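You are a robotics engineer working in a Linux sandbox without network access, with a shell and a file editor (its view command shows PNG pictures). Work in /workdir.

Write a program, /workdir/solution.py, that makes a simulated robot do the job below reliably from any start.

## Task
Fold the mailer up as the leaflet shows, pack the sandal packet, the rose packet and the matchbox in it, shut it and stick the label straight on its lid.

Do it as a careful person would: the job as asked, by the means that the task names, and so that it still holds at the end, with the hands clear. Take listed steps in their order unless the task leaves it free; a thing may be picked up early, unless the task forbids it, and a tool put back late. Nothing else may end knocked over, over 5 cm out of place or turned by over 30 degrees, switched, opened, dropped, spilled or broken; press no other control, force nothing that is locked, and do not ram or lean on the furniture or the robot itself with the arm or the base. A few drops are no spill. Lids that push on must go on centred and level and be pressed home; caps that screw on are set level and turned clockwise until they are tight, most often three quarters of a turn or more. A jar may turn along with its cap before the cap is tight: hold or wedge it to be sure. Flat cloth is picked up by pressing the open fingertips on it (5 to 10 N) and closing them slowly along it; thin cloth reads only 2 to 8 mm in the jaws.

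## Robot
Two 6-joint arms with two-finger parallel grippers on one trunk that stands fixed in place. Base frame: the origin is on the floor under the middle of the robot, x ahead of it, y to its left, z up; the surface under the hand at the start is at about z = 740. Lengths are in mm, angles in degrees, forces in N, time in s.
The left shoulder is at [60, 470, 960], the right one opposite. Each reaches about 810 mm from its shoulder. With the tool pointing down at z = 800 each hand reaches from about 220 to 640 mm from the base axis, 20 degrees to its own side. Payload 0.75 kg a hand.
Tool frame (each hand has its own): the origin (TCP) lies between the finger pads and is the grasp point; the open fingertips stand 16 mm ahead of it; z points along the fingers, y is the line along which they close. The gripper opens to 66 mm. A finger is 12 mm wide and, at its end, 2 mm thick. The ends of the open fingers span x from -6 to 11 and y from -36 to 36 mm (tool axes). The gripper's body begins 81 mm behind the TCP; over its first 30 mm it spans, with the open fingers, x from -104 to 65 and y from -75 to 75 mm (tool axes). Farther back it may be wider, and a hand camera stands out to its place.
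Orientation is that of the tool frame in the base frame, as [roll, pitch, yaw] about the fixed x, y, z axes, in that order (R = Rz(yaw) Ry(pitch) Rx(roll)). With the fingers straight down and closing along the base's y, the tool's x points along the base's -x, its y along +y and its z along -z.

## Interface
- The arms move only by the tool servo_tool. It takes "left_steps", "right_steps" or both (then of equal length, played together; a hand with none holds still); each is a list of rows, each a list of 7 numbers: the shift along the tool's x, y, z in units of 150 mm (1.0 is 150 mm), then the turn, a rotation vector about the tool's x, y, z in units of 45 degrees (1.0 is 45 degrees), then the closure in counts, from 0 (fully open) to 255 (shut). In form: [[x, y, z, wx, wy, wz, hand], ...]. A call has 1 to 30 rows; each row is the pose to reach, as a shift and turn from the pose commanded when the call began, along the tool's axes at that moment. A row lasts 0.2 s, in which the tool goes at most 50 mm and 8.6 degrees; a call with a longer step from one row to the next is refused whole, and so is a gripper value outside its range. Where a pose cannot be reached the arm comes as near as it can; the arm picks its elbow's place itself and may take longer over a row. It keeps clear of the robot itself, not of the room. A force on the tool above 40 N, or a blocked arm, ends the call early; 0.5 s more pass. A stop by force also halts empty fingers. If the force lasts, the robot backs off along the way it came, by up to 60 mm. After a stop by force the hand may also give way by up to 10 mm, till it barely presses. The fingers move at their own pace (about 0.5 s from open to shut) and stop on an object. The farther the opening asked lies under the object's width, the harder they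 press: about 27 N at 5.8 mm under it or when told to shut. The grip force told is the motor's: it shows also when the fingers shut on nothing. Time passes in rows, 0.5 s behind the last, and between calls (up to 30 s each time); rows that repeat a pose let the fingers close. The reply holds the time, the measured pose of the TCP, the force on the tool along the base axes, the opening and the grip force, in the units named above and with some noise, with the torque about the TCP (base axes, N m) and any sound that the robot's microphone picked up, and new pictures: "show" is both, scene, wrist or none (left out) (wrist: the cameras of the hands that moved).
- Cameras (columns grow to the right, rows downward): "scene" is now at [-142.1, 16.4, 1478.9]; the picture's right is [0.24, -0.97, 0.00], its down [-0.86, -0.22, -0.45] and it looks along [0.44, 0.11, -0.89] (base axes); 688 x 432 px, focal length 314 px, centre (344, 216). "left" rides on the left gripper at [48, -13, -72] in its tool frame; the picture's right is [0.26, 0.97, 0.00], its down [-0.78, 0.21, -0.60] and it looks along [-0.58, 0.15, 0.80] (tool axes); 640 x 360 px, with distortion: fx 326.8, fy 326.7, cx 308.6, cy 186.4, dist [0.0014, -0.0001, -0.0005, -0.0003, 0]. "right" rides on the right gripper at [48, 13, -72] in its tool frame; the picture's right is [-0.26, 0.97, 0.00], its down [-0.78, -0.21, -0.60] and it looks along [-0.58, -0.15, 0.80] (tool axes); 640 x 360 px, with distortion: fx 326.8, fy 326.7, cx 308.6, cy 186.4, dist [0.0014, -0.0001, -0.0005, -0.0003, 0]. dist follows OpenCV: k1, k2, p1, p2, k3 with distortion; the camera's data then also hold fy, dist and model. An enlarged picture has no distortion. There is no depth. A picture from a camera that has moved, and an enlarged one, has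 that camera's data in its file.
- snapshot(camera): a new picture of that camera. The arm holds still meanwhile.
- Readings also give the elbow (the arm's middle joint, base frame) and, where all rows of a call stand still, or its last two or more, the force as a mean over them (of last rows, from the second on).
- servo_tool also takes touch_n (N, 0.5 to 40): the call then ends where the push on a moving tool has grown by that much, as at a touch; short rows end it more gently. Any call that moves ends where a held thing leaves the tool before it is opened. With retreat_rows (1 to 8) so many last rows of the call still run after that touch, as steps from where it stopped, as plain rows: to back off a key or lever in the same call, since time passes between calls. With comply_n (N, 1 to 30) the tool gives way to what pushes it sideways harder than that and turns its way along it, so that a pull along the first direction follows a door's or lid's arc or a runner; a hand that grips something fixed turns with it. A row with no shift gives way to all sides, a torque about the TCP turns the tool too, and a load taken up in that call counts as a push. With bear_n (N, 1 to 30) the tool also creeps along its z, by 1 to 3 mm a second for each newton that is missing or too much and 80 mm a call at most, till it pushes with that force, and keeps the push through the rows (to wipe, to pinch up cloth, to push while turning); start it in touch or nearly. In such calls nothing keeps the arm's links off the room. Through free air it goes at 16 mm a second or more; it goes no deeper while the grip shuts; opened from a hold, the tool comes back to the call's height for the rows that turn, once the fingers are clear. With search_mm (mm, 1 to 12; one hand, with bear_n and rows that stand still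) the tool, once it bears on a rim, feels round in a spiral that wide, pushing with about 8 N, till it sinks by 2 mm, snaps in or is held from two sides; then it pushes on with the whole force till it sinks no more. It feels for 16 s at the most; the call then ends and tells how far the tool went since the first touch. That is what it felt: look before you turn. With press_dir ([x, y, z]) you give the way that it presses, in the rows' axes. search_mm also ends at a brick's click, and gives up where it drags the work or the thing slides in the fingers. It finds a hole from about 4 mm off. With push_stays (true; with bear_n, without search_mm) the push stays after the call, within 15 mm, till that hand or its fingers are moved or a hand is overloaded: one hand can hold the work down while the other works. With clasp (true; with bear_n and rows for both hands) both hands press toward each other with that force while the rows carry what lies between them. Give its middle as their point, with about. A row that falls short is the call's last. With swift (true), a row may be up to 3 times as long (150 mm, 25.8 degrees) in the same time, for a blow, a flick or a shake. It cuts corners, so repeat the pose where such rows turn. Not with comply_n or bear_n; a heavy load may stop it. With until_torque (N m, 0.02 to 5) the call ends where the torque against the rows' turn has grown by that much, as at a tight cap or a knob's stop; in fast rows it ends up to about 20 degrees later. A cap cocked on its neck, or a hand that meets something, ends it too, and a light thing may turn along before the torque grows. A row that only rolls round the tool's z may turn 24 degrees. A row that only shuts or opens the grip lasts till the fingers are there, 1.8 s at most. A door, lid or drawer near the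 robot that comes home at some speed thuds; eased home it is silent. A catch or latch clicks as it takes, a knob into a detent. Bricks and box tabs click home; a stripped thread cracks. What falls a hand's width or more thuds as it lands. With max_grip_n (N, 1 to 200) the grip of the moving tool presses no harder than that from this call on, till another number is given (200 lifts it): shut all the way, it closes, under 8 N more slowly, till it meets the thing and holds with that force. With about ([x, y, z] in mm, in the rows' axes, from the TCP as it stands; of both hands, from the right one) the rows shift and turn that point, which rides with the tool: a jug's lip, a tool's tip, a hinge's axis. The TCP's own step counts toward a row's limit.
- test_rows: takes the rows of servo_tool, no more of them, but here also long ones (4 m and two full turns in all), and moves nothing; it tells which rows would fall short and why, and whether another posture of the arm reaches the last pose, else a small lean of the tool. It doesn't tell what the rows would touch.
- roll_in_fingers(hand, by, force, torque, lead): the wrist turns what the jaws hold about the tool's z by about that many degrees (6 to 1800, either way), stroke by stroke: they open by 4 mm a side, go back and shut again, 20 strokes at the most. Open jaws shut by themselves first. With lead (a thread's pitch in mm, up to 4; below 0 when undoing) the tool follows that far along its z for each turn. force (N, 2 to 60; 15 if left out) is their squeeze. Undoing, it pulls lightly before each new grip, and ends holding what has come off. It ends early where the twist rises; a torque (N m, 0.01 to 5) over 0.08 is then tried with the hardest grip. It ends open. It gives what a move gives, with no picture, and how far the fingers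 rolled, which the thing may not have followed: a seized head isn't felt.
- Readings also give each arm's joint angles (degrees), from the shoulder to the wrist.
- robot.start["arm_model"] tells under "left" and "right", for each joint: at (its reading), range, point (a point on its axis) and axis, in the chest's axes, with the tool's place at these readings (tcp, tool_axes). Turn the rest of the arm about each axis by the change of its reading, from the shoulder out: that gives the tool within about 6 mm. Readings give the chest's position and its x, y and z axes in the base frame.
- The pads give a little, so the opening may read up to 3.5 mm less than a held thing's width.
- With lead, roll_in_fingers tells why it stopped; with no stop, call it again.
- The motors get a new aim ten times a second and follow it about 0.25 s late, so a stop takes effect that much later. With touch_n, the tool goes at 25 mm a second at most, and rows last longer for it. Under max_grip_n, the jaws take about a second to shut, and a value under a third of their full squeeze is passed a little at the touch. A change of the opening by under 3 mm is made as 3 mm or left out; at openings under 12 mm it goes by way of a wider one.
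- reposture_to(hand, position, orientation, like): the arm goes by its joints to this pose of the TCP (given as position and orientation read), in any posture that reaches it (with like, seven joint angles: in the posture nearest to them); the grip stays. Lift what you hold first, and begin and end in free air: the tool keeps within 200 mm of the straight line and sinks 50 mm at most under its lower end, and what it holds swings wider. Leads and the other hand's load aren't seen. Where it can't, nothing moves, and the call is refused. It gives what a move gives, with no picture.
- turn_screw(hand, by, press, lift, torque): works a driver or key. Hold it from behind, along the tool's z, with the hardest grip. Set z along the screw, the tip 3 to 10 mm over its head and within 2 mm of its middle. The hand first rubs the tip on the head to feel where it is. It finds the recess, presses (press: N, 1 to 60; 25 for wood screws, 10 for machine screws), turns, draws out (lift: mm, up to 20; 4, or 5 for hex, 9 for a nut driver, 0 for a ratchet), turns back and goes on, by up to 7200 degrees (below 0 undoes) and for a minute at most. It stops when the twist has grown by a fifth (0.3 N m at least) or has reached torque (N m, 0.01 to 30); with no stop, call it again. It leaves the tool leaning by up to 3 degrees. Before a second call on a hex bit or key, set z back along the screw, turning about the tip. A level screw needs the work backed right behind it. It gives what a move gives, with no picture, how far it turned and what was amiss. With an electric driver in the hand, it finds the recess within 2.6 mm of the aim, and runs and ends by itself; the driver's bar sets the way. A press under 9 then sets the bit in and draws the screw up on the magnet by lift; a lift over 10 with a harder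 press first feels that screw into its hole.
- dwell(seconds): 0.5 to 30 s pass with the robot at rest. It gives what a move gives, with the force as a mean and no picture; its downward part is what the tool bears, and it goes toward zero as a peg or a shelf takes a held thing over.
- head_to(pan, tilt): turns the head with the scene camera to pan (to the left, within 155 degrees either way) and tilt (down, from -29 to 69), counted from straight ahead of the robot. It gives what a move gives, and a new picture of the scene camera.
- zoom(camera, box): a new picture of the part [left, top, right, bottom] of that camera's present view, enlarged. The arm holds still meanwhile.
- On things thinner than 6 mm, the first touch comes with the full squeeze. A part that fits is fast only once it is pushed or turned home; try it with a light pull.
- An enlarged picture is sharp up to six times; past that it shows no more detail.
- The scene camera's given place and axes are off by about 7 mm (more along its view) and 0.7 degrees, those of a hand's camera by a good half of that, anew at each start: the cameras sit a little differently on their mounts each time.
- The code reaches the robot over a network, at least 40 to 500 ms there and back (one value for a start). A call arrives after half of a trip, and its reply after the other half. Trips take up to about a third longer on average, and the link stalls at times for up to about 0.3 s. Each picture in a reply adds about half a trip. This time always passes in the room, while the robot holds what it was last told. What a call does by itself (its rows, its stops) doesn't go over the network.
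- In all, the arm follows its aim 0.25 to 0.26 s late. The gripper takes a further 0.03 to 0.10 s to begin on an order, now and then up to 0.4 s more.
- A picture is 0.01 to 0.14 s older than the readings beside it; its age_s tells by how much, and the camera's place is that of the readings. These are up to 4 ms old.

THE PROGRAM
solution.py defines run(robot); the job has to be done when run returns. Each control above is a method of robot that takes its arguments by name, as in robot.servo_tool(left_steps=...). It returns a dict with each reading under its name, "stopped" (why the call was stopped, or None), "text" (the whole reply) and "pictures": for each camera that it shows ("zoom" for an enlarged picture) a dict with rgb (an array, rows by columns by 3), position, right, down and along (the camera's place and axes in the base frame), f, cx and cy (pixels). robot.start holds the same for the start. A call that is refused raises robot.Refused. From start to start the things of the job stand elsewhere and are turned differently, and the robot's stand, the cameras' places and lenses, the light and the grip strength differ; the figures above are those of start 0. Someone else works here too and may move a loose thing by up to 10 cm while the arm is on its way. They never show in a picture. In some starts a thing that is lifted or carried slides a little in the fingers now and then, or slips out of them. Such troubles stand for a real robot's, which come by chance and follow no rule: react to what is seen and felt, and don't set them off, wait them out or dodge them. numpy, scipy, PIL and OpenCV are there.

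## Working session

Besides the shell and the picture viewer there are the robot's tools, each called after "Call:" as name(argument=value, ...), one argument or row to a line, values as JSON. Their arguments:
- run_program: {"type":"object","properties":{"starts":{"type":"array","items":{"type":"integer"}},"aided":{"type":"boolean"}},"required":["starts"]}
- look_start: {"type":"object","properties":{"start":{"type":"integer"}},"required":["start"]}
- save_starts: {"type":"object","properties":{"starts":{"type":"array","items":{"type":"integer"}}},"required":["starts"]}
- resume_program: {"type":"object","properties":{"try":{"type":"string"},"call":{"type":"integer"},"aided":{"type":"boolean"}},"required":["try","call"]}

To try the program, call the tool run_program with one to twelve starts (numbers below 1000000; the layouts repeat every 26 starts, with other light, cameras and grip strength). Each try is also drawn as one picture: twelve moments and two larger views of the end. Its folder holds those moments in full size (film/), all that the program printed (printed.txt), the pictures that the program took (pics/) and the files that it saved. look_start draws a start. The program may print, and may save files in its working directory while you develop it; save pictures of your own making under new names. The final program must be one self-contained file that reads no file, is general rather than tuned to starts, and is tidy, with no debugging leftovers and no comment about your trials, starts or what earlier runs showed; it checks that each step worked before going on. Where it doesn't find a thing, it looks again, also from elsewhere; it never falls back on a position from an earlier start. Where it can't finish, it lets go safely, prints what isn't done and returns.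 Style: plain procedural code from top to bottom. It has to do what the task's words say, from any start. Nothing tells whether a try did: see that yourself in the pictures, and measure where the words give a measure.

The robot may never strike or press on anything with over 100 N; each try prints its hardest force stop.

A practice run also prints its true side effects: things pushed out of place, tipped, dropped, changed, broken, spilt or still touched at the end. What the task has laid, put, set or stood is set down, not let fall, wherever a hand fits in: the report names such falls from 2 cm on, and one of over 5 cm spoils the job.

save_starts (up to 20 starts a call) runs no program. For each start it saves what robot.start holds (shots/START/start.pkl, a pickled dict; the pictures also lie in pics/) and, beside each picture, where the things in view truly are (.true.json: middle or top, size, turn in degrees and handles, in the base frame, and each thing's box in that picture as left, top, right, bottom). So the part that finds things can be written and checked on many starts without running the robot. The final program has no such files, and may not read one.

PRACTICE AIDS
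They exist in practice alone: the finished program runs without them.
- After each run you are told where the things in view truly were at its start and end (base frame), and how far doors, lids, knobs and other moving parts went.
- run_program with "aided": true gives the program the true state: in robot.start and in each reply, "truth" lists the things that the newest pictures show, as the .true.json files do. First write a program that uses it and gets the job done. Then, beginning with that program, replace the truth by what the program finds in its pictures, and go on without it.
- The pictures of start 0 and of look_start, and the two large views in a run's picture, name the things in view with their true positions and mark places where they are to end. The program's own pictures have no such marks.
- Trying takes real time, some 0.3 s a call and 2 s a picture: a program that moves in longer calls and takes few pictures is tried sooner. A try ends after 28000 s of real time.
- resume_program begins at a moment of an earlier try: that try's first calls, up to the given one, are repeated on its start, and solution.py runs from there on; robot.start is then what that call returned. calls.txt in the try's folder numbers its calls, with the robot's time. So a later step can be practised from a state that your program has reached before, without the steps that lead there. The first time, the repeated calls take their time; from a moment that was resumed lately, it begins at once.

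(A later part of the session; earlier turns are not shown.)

```bash
cd /workdir && cat src/15_box.py src/25_hand.py src/30_fold.py
```

```text
# ---------------------------------------------------------------- the mailer's shape
# Its own axes: x to its right, y from the front wall towards the lid, z up; the origin is its floor's middle.
# Each panel has a parent, a point on its crease, the way it sticks out from there, and its outline, all in the flat blank.

def mirrored(half):
    return half + [(-x, y) for x, y in half[::-1]]


def list_panels():
    notch = [(-9, -92), (-4, -88.5), (4, -88.5), (9, -92)]
    panels = {
        "floor": (None, (0, 0), (0, 1), mirrored([(85.7, -51), (85.7, 51)])),
        "front": ("floor", (0, -51), (0, -1), mirrored([(11.2, -99), (83.3, -99), (83.3, -51)]) + notch),
        "back": ("floor", (0, 51), (0, 1), mirrored([(83.3, 51), (83.3, 99)])),
        "lid": ("back", (0, 99), (0, 1), mirrored([(78, 99), (78, 198)])),
        "tuck": ("lid", (0, 198), (0, 1), mirrored([(73, 198), (73, 223), (71.6, 232.4), (65.3, 239.3), (55, 241.3)]))}
    ear = [(83.3, 52.5), (127, 53.3), (130.3, 57), (130.3, 82), (105.5, 96), (83.3, 97.5)]
    inner = [(138.7, -49.4), (184.9, -46.3), (184.9, -9.5), (187.8, -9), (187.8, 9), (184.9, 9.5), (184.9, 46.3), (138.7, 49.4)]
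    wing = [(78, 99), (80.3, 98.9), (90.7, 102.9), (100.8, 112.3), (109.5, 125.6), (117.5, 143), (117.5, 180.5), (78, 194)]
    for hand, s in SIDE.items():
        for name, parent, crease, outline in (
                ("front ear", "front", 83.3, [(x, -y) for x, y in ear[::-1]]), ("back ear", "back", 83.3, ear),
                ("outer", "floor", 85.7, [(85.7, -52), (133.8, -52), (133.8, 52), (85.7, 52)]),
                ("top", hand + " outer", 133.8, [(133.8, -49.4), (138.7, -49.4), (138.7, 49.4), (133.8, 49.4)]),
                ("inner", hand + " top", 138.7, inner), ("wing", "lid", 78, wing)):
            panels[hand + " " + name] = (parent, (-s * crease, 0), (-s, 0), [(-s * x, y) for x, y in outline[::-s]])
    return panels


PANELS = list_panels()


def folded(name, angles, points):
    """Where points of a panel, given in the flat blank, lie in the mailer's axes with the creases at these angles."""
    points = np.asarray(points, float)
    while name != "floor":
        parent, crease, out, _ = PANELS[name]
        pivot = vec(*crease, CARD / 2)
        points = (points - pivot) @ turn(np.cross(vec(*out, 0), UP) * angles.get(name, 0.0)).T + pivot
        name = parent
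    return points


def place(pose, points):
    """Points in the axes of a thing at pose (x, y, yaw), in the base frame; z counts from the table."""
    return np.asarray(points, float) @ rz(pose[2]).T + vec(pose[0], pose[1], TABLE)


def at(*point):
    """A point in the mailer's axes, in the base frame."""
    return place(S["box"], point)


def way(*direction):
    """A direction in the mailer's axes, in the base frame."""
    return rz(S["box"][2]) @ vec(*direction)


# ---------------------------------------------------------------- hand poses

def counts(opening):
    return int(round(np.clip(255 * (1 - opening / 66), 0, 255)))


def opening_of(hand):
    return S["reply"][hand + "_opening"]


def leaning(towards, closing, mount):
    """Tool axes from directions in the mailer's axes: where the wrist lies from the fingertips, the line along
    which the fingers close, and the side on which the bulky camera mount is to stand."""
    R = tool_axes(-way(*towards), way(*closing))
    return R if R[:, 0] @ way(*mount) < 0 else R @ rz(180)


def tip_at(point, R, side=0, opening=0.0):
    """TCP pose that puts a fingertip (that on the side of a direction, or the middle of both) at a point."""
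    finger = np.sign(R[:, 1] @ side) if np.ndim(side) else 0
    return point - R @ (TIP + vec(0, finger * opening / 2, 0)), R


def tip_of(hand, side=0):
    p, R = pose_of(hand)
    return p - tip_at(np.zeros(3), R, side, opening_of(hand))[0]


def corner_drop(R):
    """How far a fingertip's lower corner lies under the middle of its end."""
    return 5 * abs(R[2, 0])


def move(hand, poses, step=20.0, opening=None, rest=0, **options):
    grip = None if opening is None else counts(opening)
    return play({hand: rows_through(hand, poses, step, grip, rest)}, **options)


def swing(hand, pose, opening=None, **options):
    return play({hand: rows_swing(hand, *pose, None if opening is None else counts(opening))}, **options)


def shifted(pose, by):
    return pose[0] + by, pose[1]


def wait(seconds):
    S["reply"] = S["robot"].dwell(seconds=seconds)


def park(*hands):
    play({hand: rows_swing(hand, *parked(hand)) for hand in hands})


# ---------------------------------------------------------------- folding

def press(hand, x, y, R, opening, force):
    """Set the fingertips on the flat card and press it to the table."""
    pose = tip_at(at(x, y, CARD + corner_drop(R) + abs(R[2, 1]) * (opening / 2 + 1)), R)
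    swing(hand, shifted(pose, UP * 85), opening, max_grip_n=200)
    move(hand, [shifted(pose, UP * 10)], rest=2)
    move(hand, [pose, (*pose, -UP * force)], step=4, rest=1)
    return pose


def press_floor(hand, x, y, towards, opening, force):
    return press(hand, x, y, leaning(towards, np.cross(towards, UP), UP - vec(*towards) * (1, 1, 0)), opening, force)


def let_go(hand):
    pose = aim_of(hand)
    play({hand: rows_through(hand, [pose, shifted(pose, UP * 8)], 4) })
    move(hand, [shifted(pose, UP * 85)])


def drag(hand, goal):
    """Slide the mailer over the table to a pose."""
    out = rz(-S["box"][2]) @ unit((shoulder(hand) - (at(0, 0, 0) + place(goal, (0, 0, 0))) / 2) * (1, 1, 0))
    p, R = press_floor(hand, 0, 0, out * 0.3 + UP, 64, 5)
    start, change = S["box"], vec(*(goal - S["box"])[:2], wrap(goal[2] - S["box"][2]))

    def pose(change):
        return place(start + change, (0, 0, 0)) + rz(change[2]) @ (p - at(0, 0, 0)), rz(change[2]) @ R, -UP * 5

    move(hand, [pose(change * t) for t in np.linspace(0.2, 1, 5)], step=8, rest=2)
    (aimed, axes), (got, turned) = aim_of(hand), pose_of(hand)
    move(hand, [pose(change + vec(*(aimed - got)[:2], turn_of(axes @ turned.T)[2]))], step=4, rest=2)
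    got, turned = pose_of(hand)
    move(hand, [(vec(*got[:2], p[2]), turned), (vec(*got[:2], p[2] + 8), turned)], step=4)
    move(hand, [(got + UP * 85, turned)])
    S["box"] = start + change


def pry(hand, edge, out, length, mount, top, start=0.0, gap=5.0, force=7, hold=0):
    """Bend a flap up with one hand: one fingertip presses the card down just inside the crease, the other pinches
    the flap's edge towards it, and the hand tilts about the first. Tells whether the edge came along."""
    out = vec(*out)
    pivot = at(*edge, CARD) - way(*out) * (length + 3.5)
    upright, axis, down = leaning(UP, out, mount), np.cross(way(*out), UP), -UP * 13
    width = length * cos(start) + 3.5

    def pose(tilt, opening, height=0.0):
        return tip_at(pivot + UP * height, turn(axis * tilt) @ upright, -way(*out), opening)

    wide = width + gap
    swing(hand, pose(0, wide, 70), wide, max_grip_n=200)
    move(hand, [pose(-1.5, wide, 10)], rest=2)
    move(hand, [pose(-1.5, wide), (*pose(-1.5, wide), down)], step=4, rest=1)
    move(hand, [(*pose(-1.5, width), down)], opening=width - 8, rest=6, max_grip_n=force)
    pinched = opening_of(hand)
    move(hand, [(*pose(tilt, pinched), down) for tilt in np.linspace(3, top, 5)], step=4)
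    held = S["reply"][hand + "_grasp_force"] > 2
    note("pry", width, pinched, opening_of(hand), S["reply"][hand + "_grasp_force"], angles())
    if held and hold:
        wait(hold)
    move(hand, [pose(top, pinched, 1)], step=8, opening=pinched + 1, max_grip_n=200)
    move(hand, [pose(top, pinched + 5, 3)], opening=pinched + 5, rest=1)
    move(hand, [pose(top * 0.6, pinched + 5, 6), pose(0, pinched + 5, 16), pose(0, pinched + 5, 70)], step=12)
    return held


def front_wall_grasp(floor, wall, lean=31):
    """The left hand's pose for holding the front wall, with the floor rolled up about the back crease by an angle
    and the wall pointing at another angle, counted from the lid's way upward."""
    crease = vec(-35, 51 - 102 * cos(floor), 102 * sin(floor) + CARD / 2)
    along = vec(0, cos(wall), sin(wall))
    R = leaning(along - vec(tan(lean), 0, 0), (0, sin(wall), -cos(wall)), (-1, 0, 0))
    return tip_at(at(*(crease + along * 24)), R)


def raise_front_wall():
    """With the floor held down, lift the front wall's edge on a finger pad till it stands, and take hold of it."""
    R, inward = leaning((-0.6, -0.05, 1), (0, 1, 0), (-1, 0, 0)), way(0, 1, 0)

    def pose(angle, back=0):
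        return tip_at(at(-33, -51.75 - 48 * cos(angle) - back, max(48 * sin(angle) - 12, 1 + corner_drop(R))), R, -inward, 66)

    start = S["angles"]["front"]
    swing("left", shifted(pose(start, 7), UP * 70), 66, max_grip_n=200)
    move("left", [shifted(pose(start, 7), UP * 10), pose(start, 7)], step=10, rest=1)
    move("left", [pose(start)] + [(*pose(a), inward * 2.5) for a in np.linspace(start, 85, 13)], step=5, rest=1)
    p, R = front_wall_grasp(0, 95)
    play({"left": [(joints_for("left", p + inward * o / 2, R), counts(o), np.zeros(3))
                   for o in (66, 60, 50, 40, 30, 20, 10, 0, 0, 0)]})


def crease_back_wall():
    """With the lid held flat, roll the floor over it by the front wall, and back again."""
    def pose(floor, push):
        return (*front_wall_grasp(floor, 95 - floor / 4, 31 + floor / 14),
                way(0, cos(floor), -sin(floor)) * push + way(0, sin(floor), cos(floor)) * push * min(1, floor / 80))

    press("right", 62, 178, leaning((0.6, 0.05, 1), (1, 0, 0), (0, 1, 0)), 0, 14)
    for b0, b1 in ((0, 45), (45, 90), (90, 123)):
        move("left", [pose(b, 2) for b in np.linspace(b0, b1, 7)[1:]], step=10, rest=1)
        note(state("left")); close(b1, zs=(0, 200))
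    wait(8)
    move("left", [pose(b, 0) for b in np.linspace(115, 72, 5)], step=10, rest=1)
    let_go("right")
    park("right")
    close('holder gone', zs=(0, 200))
    move("left", [pose(b, 0) for b in np.linspace(65, 0, 8)], step=10, rest=1)


def crease_front_wall():
    """With the floor held down, push the front wall well past upright with the nearer finger."""
    R, inward = leaning((-0.6, 0, 1), (0, 1, 0), (-1, 0, 0)), way(0, 1, 0)

    def pose(angle, push=0):
        return (*tip_at(at(-35, -52 - 34 * cos(angle), 34 * sin(angle)), R, -inward, 40), way(0, sin(angle), cos(angle)) * push)

    move("left", [aim_of("left")], opening=40, rest=2)
    move("left", [pose(a, (a - 80) / 14) for a in np.linspace(85, 130, 6)], step=6, rest=1)
    note(state("left"), angles())
    wait(8)
    move("left", [pose(a) for a in np.linspace(115, 55, 4)] + [shifted(pose(55), way(-30, 0, 70))], step=10)


def fold_ear(hand, wall):
    """Sweep an ear in with a fingertip, far past square, so that it springs back to about square."""
    s = -SIDE[hand]
    end, opening, lean, last = (1, 50, 0, 40) if wall == "back" else (-1, 0, 0.12, 36)
    R = leaning((0.5 * s, lean, 1), (0, 1, 0), (-s, 0, 0))

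    def pose(x, y, z=17):
        return tip_at(at(s * x, end * y, z), R, way(0, end, 0), opening)

    arc = [(121, 56), (114, 41), (103, 31), (89, 28), (77, 29), (68, last - 6), (63, last)]
    swing(hand, pose(180, 78, 70), opening, max_grip_n=200)
    move(hand, [pose(155, 78), pose(123, 78)], step=12)
    move(hand, [pose(*p) for p in arc], step=8, rest=2)
    note(state(hand)); close('ear')
    wait(8)
    move(hand, [pose(*p) for p in arc[-2:1:-1]] + [pose(130, 28, 30), pose(160, 28, 85)], step=12)


def raise_side(hand):
    """Lift the side's pried end on a finger pad and push its outer wall up against the ears."""
    s = -SIDE[hand]
    R, inward = leaning((0.45 * s, -0.2, 1), (1, 0, 0), (0, 1, 0)), way(-s, 0, 0)

    def pose(x, z):
        return tip_at(at(s * x, -24, z + corner_drop(R)), R, -inward, 66)

    swing(hand, pose(198, 70), 66, max_grip_n=200)
    move(hand, [pose(198, 10), pose(196, 1.5)], step=10, rest=1)
    for path in ([(186, 1), (180, 4), (172, 14)], [(160, 30), (145, 44)], [(128, 50), (108, 46)], [(95, 40), (84, 38)]):
        move(hand, [(*pose(x, z), inward * 1.5) for x, z in path], step=6, rest=1)
        note(state(hand)); close('side', xs=(0, 190), ys=(-70, 70))
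    wait(5)
    move(hand, [pose(110, 40), pose(135, 45), pose(145, 100)], step=12)


def other(hand):
    return HANDS[hand == "left"]


def pinch_front_wall(hand):
    """Take the front wall by its faces and stand it up."""
    s = -SIDE[hand]

    R = leaning((0.15 * s, -cos(87), 1), (0, 1, 0), (s, 0, 0))

    def pose(angle, z=20):
        return tip_at(at(25 * s, -51 - 30 * cos(angle), z), R)

    start = S["angles"]["front"]
    swing(hand, pose(start, 95), 34, max_grip_n=200)
    move(hand, [pose(start, 60), pose(start)], step=10, rest=1)
    move(hand, [pose(88)], opening=0, rest=5, max_grip_n=15)
    move(hand, [(*pose(88), -UP * 6)], step=4, rest=1)


def stand_walls(hand):
    """With the front wall held upright, draw the back wall up by one fingertip on its ear's top edge, till the
    other fingertip comes down on the front ear. The two then hold both walls."""
    s = -SIDE[hand]

    def contact(wall, angle):
        end, t = (1, 0.15) if wall == "back" else (-1, 0.5)
        return folded(f"{hand} {wall} ear", {**S["angles"], wall: angle}, (s * (105.5 + 24.8 * t), end * (96 - 14 * t), CARD / 2))

    a, b = contact("front", 87), contact("back", 87)
    span, middle = (b - a) * (0, 1, 1), (a[0] + b[0]) / 2
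    R = leaning(np.cross((1, 0, 0), unit(span)) + (0.3 * s, 0, 0), span, (-s, 0, 0))
    opening = np.linalg.norm(span) - 3

    def pose(back, push, lift=0.0):
        b = vec(middle, *contact("back", back)[1:])
        strut = unit(vec(middle, 51, 0) - b)
        return (*tip_at(at(*(b - span / 2)) + UP * lift, R), way(*strut) * push - way(0, 1, 0) * min(push, (back - start) / 30))

    start = S["angles"]["back"]
    swing(hand, shifted(pose(start, 0), way(s * 30, -15, 50)), opening, max_grip_n=200)
    move(hand, [pose(start, 0, 10)], step=10, rest=2)
    move(hand, [pose(start, 0), pose(start, 5)], step=3, rest=1, show='both')
    note(state(hand), angles())
    for angles_ in (np.linspace(start, 75, 5), np.linspace(75, 86, 5)):
        move(hand, [pose(b, 5) for b in angles_[1:]], step=3, rest=1, show='both')
        note(state(hand), angles())
    move(hand, [(*pose(87, 0)[:2], -UP * 8)], step=3, rest=2, show='both')
    note(state(hand), angles())
    S["angles"].update(front=87, back=87)


def roll_side(hand):
    """Roll the side's inner wall over the ears with one finger while the other backs the outer wall; then pinch
    both lightly and slide down them, which draws the tab into its slot."""
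    s = -SIDE[hand]
    R, inward = leaning((0, -0.22, 1), (1, 0, 0), (0, -1, 0)), way(-s, 0, 0)

    def row(outer, fold):
        creases = {hand + " outer": outer, hand + " top": fold / 2, hand + " inner": fold / 2}
        tip, under = folded(hand + " inner", creases, [(s * 174, -3, 0), (s * 174, -3, 1)])
        opening = np.clip(88.5 - s * tip[0], 0, 44) if fold > 90 else 44
        return joints_for(hand, *tip_at(at(*tip), R, inward, opening)), counts(opening), way(*(under - tip)) * 1.5

    start = forward(hand, row(20, 20)[0] + S["offset"][hand])
    swing(hand, shifted(start, UP * 60), 44, max_grip_n=200)
    move(hand, [start], step=12)
    play({hand: [row(o, 20) for o in np.linspace(20, 72, 12)] + [row(o, f) for o, f in np.linspace((74, 25), (86, 60), 7)]}, show='both')
    note(state(hand), angles())
    play({hand: [row(86 + max(0, f - 120) / 15, f) for f in np.r_[np.linspace(65, 180, 27), 180, 180]]}, show='both')
    note(state(hand), angles())
    pinch = tip_at(at(s * 83.3, -3, 16), R)
    move(hand, [pinch], opening=0, rest=8, max_grip_n=3, show='both')
    note(state(hand), angles())
    move(hand, [shifted(pinch, -UP * 9)], step=1, rest=2, show='both')
    note(state(hand), angles())
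    return clicked()


def clicked():
    return "click" in S["reply"].get("heard", "")


def side_grasp(hand, height):
    return tip_at(at(-SIDE[hand] * 83.3, -3, height), leaning((0, -0.22, 1), (1, 0, 0), (0, -1, 0)))


def click_side(hand):
    """Press the side's top strip down till its tab clicks home."""
    pose = side_grasp(hand, 50)
    move(hand, [aim_of(hand)], opening=30, rest=3, max_grip_n=200)
    move(hand, [shifted(pose, UP * 12)], step=10)
    move(hand, [shifted(pose, UP * 10)], opening=0, rest=3)
    move(hand, [pose], step=4)
    for force in range(4, 23, 3):
        move(hand, [(*pose, -UP * force)], step=4, rest=1, show='both')
        note(force, state(hand), angles())
        if clicked():
            return True
    return False


def leave_ears(hand):
    pose = aim_of(hand)
    move(hand, [pose, shifted(pose, UP * 8)], step=3, rest=1)
    move(hand, [shifted(pose, way(-SIDE[hand] * 50, -30, 70))])
```

```bash
cd /workdir && cat src/20_see.py src/40_pack.py src/50_shut.py
```

```text
# ---------------------------------------------------------------- the flat blank

HALF_OUTLINE = [(11.2, -99), (83.3, -99), (83.3, -97.5), (105.5, -96), (130.3, -82), (130.3, -57), (127, -53.3),
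                (133.8, -52), (133.8, -49.4), (184.9, -46.3), (184.9, -9.5), (187.8, -9), (187.8, 9), (184.9, 9.5),
                (184.9, 46.3), (133.8, 49.4), (133.8, 52), (127, 53.3), (130.3, 57), (130.3, 82), (105.5, 96),
                (83.3, 97.5), (80.3, 98.9), (90.7, 102.9), (100.8, 112.3), (109.5, 125.6), (117.5, 143), (117.5, 180.5),
                (78, 194), (78, 198), (73, 198), (73, 223), (71.6, 232.4), (65.3, 239.3), (55, 241.3)]
OUTLINE = np.array(HALF_OUTLINE + [(-x, y) for x, y in HALF_OUTLINE[::-1]] + [(-9, -92), (-4, -88.5), (4, -88.5), (9, -92)])


def edge_samples(polygon, step=4.0, shortest=9.0):
    """Points along an anticlockwise polygon, and the outward normals there."""
    points, normals = [], []
    for a, b in zip(polygon, np.roll(polygon, -1, 0)):
        length = np.linalg.norm(b - a)
        if length >= shortest:
            d = (b - a) / length
            for t in np.linspace(3, length - 3, max(2, int(length / step))):
                points.append([*(a + d * t), 0])
                normals.append([d[1], -d[0], 0])
    return np.array(points), np.array(normals)


def warmth(rgb):
    """Red less blue, and that as a share of the brightness: high on card, below zero on the table."""
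    im = cv2.GaussianBlur(rgb.astype(np.float32), (0, 0), 0.7)
    red = im[..., 0] - im[..., 2]
    return red, red / (im.sum(2) + 20)


def sample(image, uv):
    return map_coordinates(image, [uv[..., 1], uv[..., 0]], order=1, cval=np.nan)


def from_above(cam, x_range, y_range, pitch, height):
    """The picture laid on a level plane: rows run along the base's y, columns along its x."""
    x, y = np.meshgrid(np.arange(*x_range, pitch), np.arange(*y_range, pitch))
    uv = project(cam, np.stack([x, y, x * 0 + height], -1)).astype(np.float32)
    return cv2.remap(cam["rgb"], uv[..., 0], uv[..., 1], cv2.INTER_LINEAR)


def search_blank(cam):
    """Rough pose of the flat blank, and how well the picture bears it out (0 to 1)."""
    pitch, x0, y0, size = 4.0, 60, -460, 66
    share = warmth(from_above(cam, (x0, 800), (y0, 560), pitch, TABLE + CARD))[1]
    votes = ((share > 0.09) & (share < 0.36)).astype(np.float32) - (share < -0.02)
    best = (-1, None)
    for yaw in range(-180, 180, 3):
        shape = np.zeros((2 * size + 1, 2 * size + 1), np.uint8)
        corners = OUTLINE @ rz(yaw)[:2, :2].T / pitch + size
        cv2.fillPoly(shape, [np.round(corners * 16).astype(np.int32)], 1, shift=4)
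        band = cv2.dilate(shape, np.ones((9, 9), np.uint8)) - shape
        kernel = (shape / shape.sum() - band / band.sum()).astype(np.float32) / 2
        _, score, _, (u, v) = cv2.minMaxLoc(cv2.filter2D(votes, -1, kernel, borderType=cv2.BORDER_CONSTANT))
        if score > best[0]:
            best = (score, vec(x0 + u * pitch, y0 + v * pitch, yaw))
    return best[1], best[0]


def picture_normals(cam, points, along, outward):
    """Pixels of points on edges, and the edges' outward normals in the picture."""
    uv = project(cam, points)
    t = project(cam, points + along * 0.1) - uv
    n = np.column_stack([t[:, 1], -t[:, 0]]) / np.linalg.norm(t, axis=1)[:, None]
    return uv, n * np.sign(((project(cam, points + outward * 0.1) - uv) * n).sum(1))[:, None]


def strongest(steps, offsets):
    """For each row of edge strengths, the offset of its peak and the peak's height."""
    top = steps.max(1, keepdims=True)
    near = abs(np.arange(steps.shape[1])[None] - steps.argmax(1)[:, None]) < 5
    weight = np.clip(steps - 0.6 * top, 0, None) * near
    return (weight * offsets).sum(1) / (weight.sum(1) + 1e-9), top[:, 0]


def card_edges(images, uv, normals, reach):
    """Where card gives way to table along each normal, within reach pixels."""
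    offsets = np.arange(-reach - 3, reach + 3.01, 0.5)
    line = uv[:, None] + offsets[None, :, None] * normals[:, None]
    red, share = sample(images[0], line), sample(images[1], line)
    crossing = (share[:, :-12] > 0.06) & (share[:, 12:] < -0.02)
    shift, strength = strongest(np.nan_to_num(np.where(crossing, red[:, 4:-8] - red[:, 8:-4], 0)), offsets[6:-6])
    return uv + shift[:, None] * normals, strength > 5


def fit_to_blank(cam, pose, reaches=(30, 16, 8, 4, 3)):
    """The camera, moved till the flat blank at pose fits its picture; None if it does not fit."""
    images = warmth(cam["rgb"])
    local, outward = edge_samples(OUTLINE)
    outward = outward @ rz(pose[2]).T
    for reach in reaches:
        points = place(pose, local)
        points[:, 2] += np.where(((cam["p"] - points) * outward).sum(1) > 0, 0.4, CARD)
        uv, normals = picture_normals(cam, points, np.cross(outward, UP), outward)
        found, ok = card_edges(images, uv, normals, reach)
        if ok.sum() < 60:
            return None

        def misfit(x):
            return np.r_[((project(nudged(cam, x), points[ok]) - found[ok]) * normals[ok]).sum(1), x * 0.02]

        fit = least_squares(misfit, np.zeros(6), loss="cauchy", f_scale=max(0.5, reach / 6))
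        cam = nudged(cam, fit.x)
    return dict(cam, support=int(ok.sum())) if np.median(abs(fit.fun)) < 0.45 and ok.sum() > 80 else None


def zoom_on(points, margin=12):
    """An enlarged scene picture that holds all the points, with the scene camera's corrected pose."""
    wide = S["scene"]
    height, width = wide["rgb"].shape[:2]
    uv = project(wide, np.asarray(points))
    low, high = uv.min(0) - margin, uv.max(0) + margin
    half = np.minimum(max((high[0] - low[0]) / width, (high[1] - low[1]) / height, 1 / 6), 1) * vec(width, height) / 2
    middle = np.clip((low + high) / 2, half, vec(width, height) - half)
    box = [int(round(x)) for x in (*(middle - half), *(middle + half))]
    return dict(camera_of(S["robot"].zoom(camera="scene", box=box)["pictures"]["zoom"]), p=wide["p"], R=wide["R"])


def blank_pose_seen(cam, pose):
    """The flat blank's pose near a rough one, with the camera's pose taken as right; None if it does not fit."""
    fitted = fit_to_blank(cam, pose)
    if fitted is None:
        return None
    corners = place(pose, np.c_[OUTLINE, np.full(len(OUTLINE), CARD)])
    uv = project(fitted, corners)
    fit = least_squares(lambda x: (project(cam, place(x, np.c_[OUTLINE, np.full(len(OUTLINE), CARD)])) - uv).ravel(), pose)
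    return fit.x


# ---------------------------------------------------------------- calibration

def finger_edges(opening):
    """Points on the fingers' outlines as a hand camera sees them (tool axes), with directions along and outward."""
    near, far = vec(7.6, opening / 2, 16), vec(-2.3, opening / 2, 16)
    back = near + vec(0, 2.3, 0)
    lines = [(near, far, vec(0, -0.5, 1), np.linspace(0.2, 0.8, 6)),
             (far, far + vec(-0.353, 0.096, -1) * 35, vec(-1, -1, 0), np.linspace(0.1, 1, 10)),
             (back, back + vec(0.198, 0.443, -1) * 35, vec(1, 1, 0), np.linspace(0.1, 1, 10))]
    rows = [np.array([a + (b - a) * t, unit(b - a), out]) * vec(1, side, 1)
            for side in (1, -1) for a, b, out, ts in lines for t in ts]
    return np.array(rows).transpose(1, 0, 2)


def find_fingers(mounted, pictures, opening):
    """The fingers' outline in the pictures of a hand camera whose pose is given in the tool's axes."""
    points, along, outward = finger_edges(opening)
    bright = cv2.GaussianBlur(np.mean([rgb.max(2) for rgb in pictures], 0).astype(np.float32), (0, 0), 0.7)
    level = np.log(bright + 25)

    def contrast(shift):
        uv, n = picture_normals(nudged(mounted, np.r_[shift, 0, 0, 0]), points, along, outward)
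        return np.nanmean(np.clip(sample(level, uv + 4 * n) - sample(level, uv - 4 * n), -0.4, 0.4))

    grid = np.arange(-12, 12.1, 2)
    shift = max((vec(x, y, z) for x in grid for y in grid for z in (-9, -6, -3, 0, 3, 6, 9)), key=contrast)
    for reach in (10, 6, 3):
        uv, n = picture_normals(nudged(mounted, np.r_[shift, 0, 0, 0]), points, along, outward)
        offsets = np.arange(-reach - 1, reach + 1.01, 0.5)
        line = np.nan_to_num(sample(bright, uv[:, None] + offsets[None, :, None] * n[:, None]))
        found = uv + strongest(line[:, 2:] - line[:, :-2], offsets[1:-1])[0][:, None] * n
        shift = least_squares(lambda x: ((project(nudged(mounted, np.r_[x, 0, 0, 0]), points) - found) * n).sum(1),
                              shift, loss="cauchy", f_scale=reach / 6).x
    return points, found, n


def viewing_poses(hand, target):
    """Poses from which a hand's camera sees the target, with the wrist bent and rolled in many ways."""
    side = SIDE[hand]
    out = unit((target - shoulder(hand)) * vec(1, 1, 0))
    across = np.cross(UP, out) * side
    poses = []
    for lean, sideways, roll in ((5, 0, -40), (25, 20, -110), (15, -28, 30), (35, -10, 100), (45, 10, 150), (0, 15, 60)):
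        along = unit(-UP + out * np.tan(np.radians(lean)) + across * np.tan(np.radians(sideways)))
        R = tool_axes(along, across * side) @ rz(-roll * side)
        look = R @ vec(-0.58, 0.15 * side, 0.80)
        p = target - unit(look - UP * 0.35) * 290 - R @ vec(48, -13 * side, -72)
        p = np.clip(p, vec(270, -200, 890), vec(500, 250, 1000))
        for _ in range(30):
            if reachable(hand, p, R) and joints_for(hand, p, R)[2] > 40:
                poses.append((p, R))
                break
            p = p - out * 10
    return poses


def survey(hand, blank):
    """Look at the flat blank from several poses; each view tells where the hand's camera truly was."""
    views, pictures = [], []
    for p, R in viewing_poses(hand, place(blank, (0, 50, 0))):
        if play({hand: rows_swing(hand, p, R, OPEN, rest=3)}, show="wrist"):
            continue
        reply = S["reply"]
        told = camera_of(reply["pictures"][hand])
        tcp, axes = read_pose(reply, hand)
        mounted = dict(told, p=axes.T @ (told["p"] - tcp), R=axes.T @ told["R"])
        pictures.append(told["rgb"])
        for twist in (0, -4, 4):
            fitted = fit_to_blank(nudged(told, np.r_[0, 0, 0, axes[:, 2] * twist]), blank)
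            if fitted is not None:
                views.append((read_joints(reply, hand), fitted))
                break
    play({hand: rows_swing(hand, *parked(hand))})
    if len(views) < 4:
        return None
    return dict(views=views, mounted=mounted, fingers=find_fingers(mounted, pictures, reply[hand + "_opening"]))


def solve_calibration(surveys, blank):
    """Joint offsets and camera mounts of both arms, and the blank's true pose, that explain all the views."""
    spread = np.r_[np.tile([1.5, 0.4, 0.4, 3, 2, 5, 4, 4, 4, 0.4, 0.4, 0.4], 2), 15, 15, 2]

    def misfit(x):
        errors = [x / spread * 0.6]
        shift = rz(x[26])
        for k, hand in enumerate(HANDS):
            own = x[12 * k:12 * k + 12]
            mounted = nudged(surveys[hand]["mounted"], own[6:])
            for q, seen in surveys[hand]["views"]:
                p, R = forward(hand, q + own[:6])
                axes = shift @ seen["R"] @ mounted["R"].T
                centre = shift @ (seen["p"] - place(blank, (0, 0, 0))) + place(blank, (0, 0, 0)) + vec(x[24], x[25], 0)
                errors.append(np.r_[centre - axes @ mounted["p"] - p, turn_of(axes @ R.T) * 4])
            points, found, normals = surveys[hand]["fingers"]
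            errors.append(((project(mounted, points) - found) * normals).sum(1))
        return np.concatenate(errors)

    fit = least_squares(misfit, np.zeros(27))
    fit = least_squares(misfit, fit.x, loss="soft_l1", f_scale=0.7)
    for k, hand in enumerate(HANDS):
        S["offset"][hand] = fit.x[12 * k:12 * k + 6]
        S["mount"][hand] = nudged(surveys[hand]["mounted"], fit.x[12 * k + 6:12 * k + 12])
    return blank + fit.x[24:], float(np.sqrt(np.mean(fit.fun**2)))


def find_blank():
    """Find the flat blank in the scene picture."""
    for _ in range(3):
        cam = zoom_on([(x, y, TABLE) for x in (200, 680) for y in (-300, 400)], margin=0)
        rough, score = search_blank(cam)
        if score > 0.45:
            cam = zoom_on(place(rough, np.c_[OUTLINE, OUTLINE[:, 0] * 0]))
            pose = blank_pose_seen(cam, rough)
            if pose is not None:
                return pose, cam
    raise Failed("the flat mailer was not found")


def calibrate():
    """Use the flat blank as a target to learn where the fingers and the cameras truly are."""
    play({hand: rows_swing(hand, *parked(hand), OPEN) for hand in HANDS})
    S["scene"] = camera_of(S["robot"].head_to(pan=2, tilt=50)["pictures"]["scene"])
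    S["mount"] = {}
    blank, cam = find_blank()
    for _ in range(4):
        surveys = {hand: survey(hand, blank) for hand in HANDS}
        before, (blank, cam) = blank, find_blank()
        if None in surveys.values() or np.abs(wrap(blank - before)).max() > 1.0:
            continue
        true_blank, error = solve_calibration(surveys, blank)
        fitted = fit_to_blank(cam, true_blank, (60, 30, 16, 8, 4, 3))
        note("calibrated", [len(s["views"]) for s in surveys.values()], error, true_blank, S["offset"])
        if error < 1.2 and fitted is not None:
            S["scene"].update(p=fitted["p"], R=fitted["R"])
            S["box"] = true_blank
            return
    raise Failed("the arms could not be calibrated on the blank")


# ---------------------------------------------------------------- the goods

GOODS = {"sandal packet": (38, 70, 22), "rose packet": (38, 70, 22), "matchbox": (37, 56, 17)}
BERTHS = {"sandal packet": -36, "rose packet": 36, "matchbox": 0}
GENTLE = 9


def good_grasp(pose, hold, height=0.0):
    """TCP pose that holds a good across its width. hold is (half turns, lean along it, lean across it)."""
    flip, lean, sideways = hold
    R = rz(pose[2] + 180 * flip) @ ry(sideways) @ rx(lean) @ tool_axes(-UP, vec(1, 0, 0))
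    return tip_at(place(pose, (0, 0, height + 7.5 + 10 * abs(sin(sideways)))), R)


def pick(name, pose, hold):
    width = GOODS[name][0]
    swing("right", good_grasp(pose, hold, 75), width + 18, max_grip_n=200)
    move("right", [good_grasp(pose, hold, 25), good_grasp(pose, hold)], step=10, rest=2)
    move("right", [good_grasp(pose, hold)], opening=0, rest=6, max_grip_n=GENTLE)
    note(name, state("right"), S["reply"]["right_grasp_force"])
    move("right", [good_grasp(pose, hold, 10), good_grasp(pose, hold, 64)], step=12)
    return holds(name)


def holds(name):
    return abs(opening_of("right") - GOODS[name][0]) < 6


def berth(x):
    return vec(*at(x, 4, 0)[:2], S["box"][2])


def pack(name, pose):
    hold = next((flip, lean, 0) for lean in (15, 20, 25) for flip in (0, 1)
                if all(reachable("right", *good_grasp(pose, (flip, lean, 0), z)) for z in (0, 75)))
    inside, goal = (0, *hold[1:]), berth(BERTHS[name])
    beside = good_grasp(vec(*at(230, -10, 0)[:2], S["box"][2]), inside, 70)
    move("right", [good_grasp(berth(130), inside, 70)], step=30) if aim_of("right")[0][1] > -200 else None
    swing("right", beside)
    pick(name, pose, hold)
    swing("right", beside)
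    move("right", [good_grasp(berth(130), inside, 64), good_grasp(goal, inside, 64)], step=25, rest=1)
    move("right", [good_grasp(goal, inside, 12)], step=10)
    move("right", [good_grasp(goal, inside, CARD), (*good_grasp(goal, inside, CARD), -UP)], step=4, rest=2)
    note(name, state("right"))
    inward = way(-np.sign(BERTHS[name]) * 1.5, 0, 0)
    move("right", [shifted(good_grasp(goal, inside, CARD), inward)], opening=GOODS[name][0] + 5, rest=2, max_grip_n=200)
    move("right", [shifted(good_grasp(goal, inside, z), inward) for z in (20, 64)], step=12)


def spread_packets():
    """Part the two packets with the backs of the fingers, to make room between them."""
    hold = (0, 15, 0)
    move("right", [good_grasp(berth(0), hold, 64)], opening=10, rest=1)
    move("right", [good_grasp(berth(0), hold, CARD)], step=10, rest=1)
    play({"right": [(S["aim"]["right"], counts(o), np.zeros(3)) for o in (20, 26, 32, 38, 42, 42, 42, 34, 34)]})
    move("right", [good_grasp(berth(0), hold, 64)], step=12)


# ---------------------------------------------------------------- the lid

HELD_LID = -7


def on_lid(x, along, lid=HELD_LID):
    """A point in the lid's plane, so far from its hinge, in the mailer's axes."""
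    return folded("lid", {**S["angles"], "lid": lid}, (x, 99 + along, CARD / 2))


def lid_push(force):
    return way(*unit(on_lid(0, 0) - on_lid(0, 50))) * force


def hold_lid(x, along, towards, mount, force):
    """Pinch the upright lid with the right hand and press the mailer to the table by it."""
    R = leaning(towards, (0, 1, 0), mount)
    pose = tip_at(at(*on_lid(x, along, -3)), R)
    swing("right", shifted(pose, -R[:, 2] * 90), 34, max_grip_n=200)
    move("right", [pose], step=12, rest=2)
    move("right", [pose], opening=0, rest=3)
    pose = tip_at(at(*on_lid(x, along)), turn(way(1, 0, 0) * HELD_LID) @ R)
    move("right", [pose, (*pose, lid_push(force))], step=4, rest=1)
    note(state("right"))


def withdraw(hand, opening, distance):
    """Ease off, open, and draw the fingers straight back."""
    pose = aim_of(hand)
    move(hand, [pose], step=4)
    move(hand, [pose], opening=opening, rest=2, max_grip_n=200)
    move(hand, [shifted(pose, -pose[1][:, 2] * distance)], step=15)


def crease_wing(hand, last=146):
    """Sweep a wing of the held lid in with the closed fingertips, far past square."""
    s = -SIDE[hand]

    def pose(wing, off=0.0, up=0.0):
        spot = folded(hand + " wing", {**S["angles"], "lid": HELD_LID, hand + " wing": wing}, (s * 106, 171, -4 - off))
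        R = leaning((s * 0.5, -0.4 * np.clip((wing - 60) / 80, 0, 1), 1), (0, 1, 0), (-s, 0, 0))
        return tip_at(at(*spot) + UP * up, R)

    swing(hand, shifted(pose(0, 22), way(s * 50, 0, 30)), 0, max_grip_n=200)
    move(hand, [pose(0, 22), pose(0, 5)], step=10)
    for part in (np.linspace(0, 75, 6), np.linspace(90, last, 5)):
        move(hand, [pose(w) for w in part], step=6, rest=1)
        note(state(hand)); close('wing', zs=(0, 200))
    wait(8)
    move(hand, [pose(w) for w in (130, 110, 90)] + [pose(75, 10), pose(75, 60, 30)], step=12)


def crease_tuck():
    """Roll the tuck flap down the lid's inside with one finger of the left hand, and pinch it there."""
    R, front = leaning((-0.75, 0, 1), (0, 1, 0), (1, 0, 0)), way(0, -1, 0)

    def row(tuck, off=0.0):
        spot = folded("tuck", {**S["angles"], "lid": HELD_LID, "tuck": tuck}, (35, 231, -1.5 - off - 5 * cos(min(tuck, 90))))
        opening = max(0, on_lid(0, 80)[1] + np.interp(tuck, (90, 135), (10, 4)) - spot[1])
        return joints_for("left", *tip_at(at(*spot), R, front, opening)), counts(opening), np.zeros(3)

    start = forward("left", row(0, 14)[0] + S["offset"]["left"])
    swing("left", shifted(start, way(-60, 0, 45)), 0, max_grip_n=200)
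    move("left", [shifted(start, UP * 25), start], step=12)
    for a, b in ((0, 30), (30, 60), (60, 90)):
        play({"left": [row(t) for t in np.linspace(a, b, 6)] + [row(b)]})
        note(state("left")); close('tuck', zs=(0, 200))
    play({"left": [row(t) for t in np.linspace(96, 140, 8)] + [row(140)] * 2})
    note(state("left")); close('tuck', zs=(0, 200))
    withdraw("right", 24, 70)
    move("left", [tip_at(at(*on_lid(35, 69)) + front * 2, R)], step=3, opening=0, rest=6, max_grip_n=8)
    note(state("left")); close('tuck', zs=(0, 200))
```

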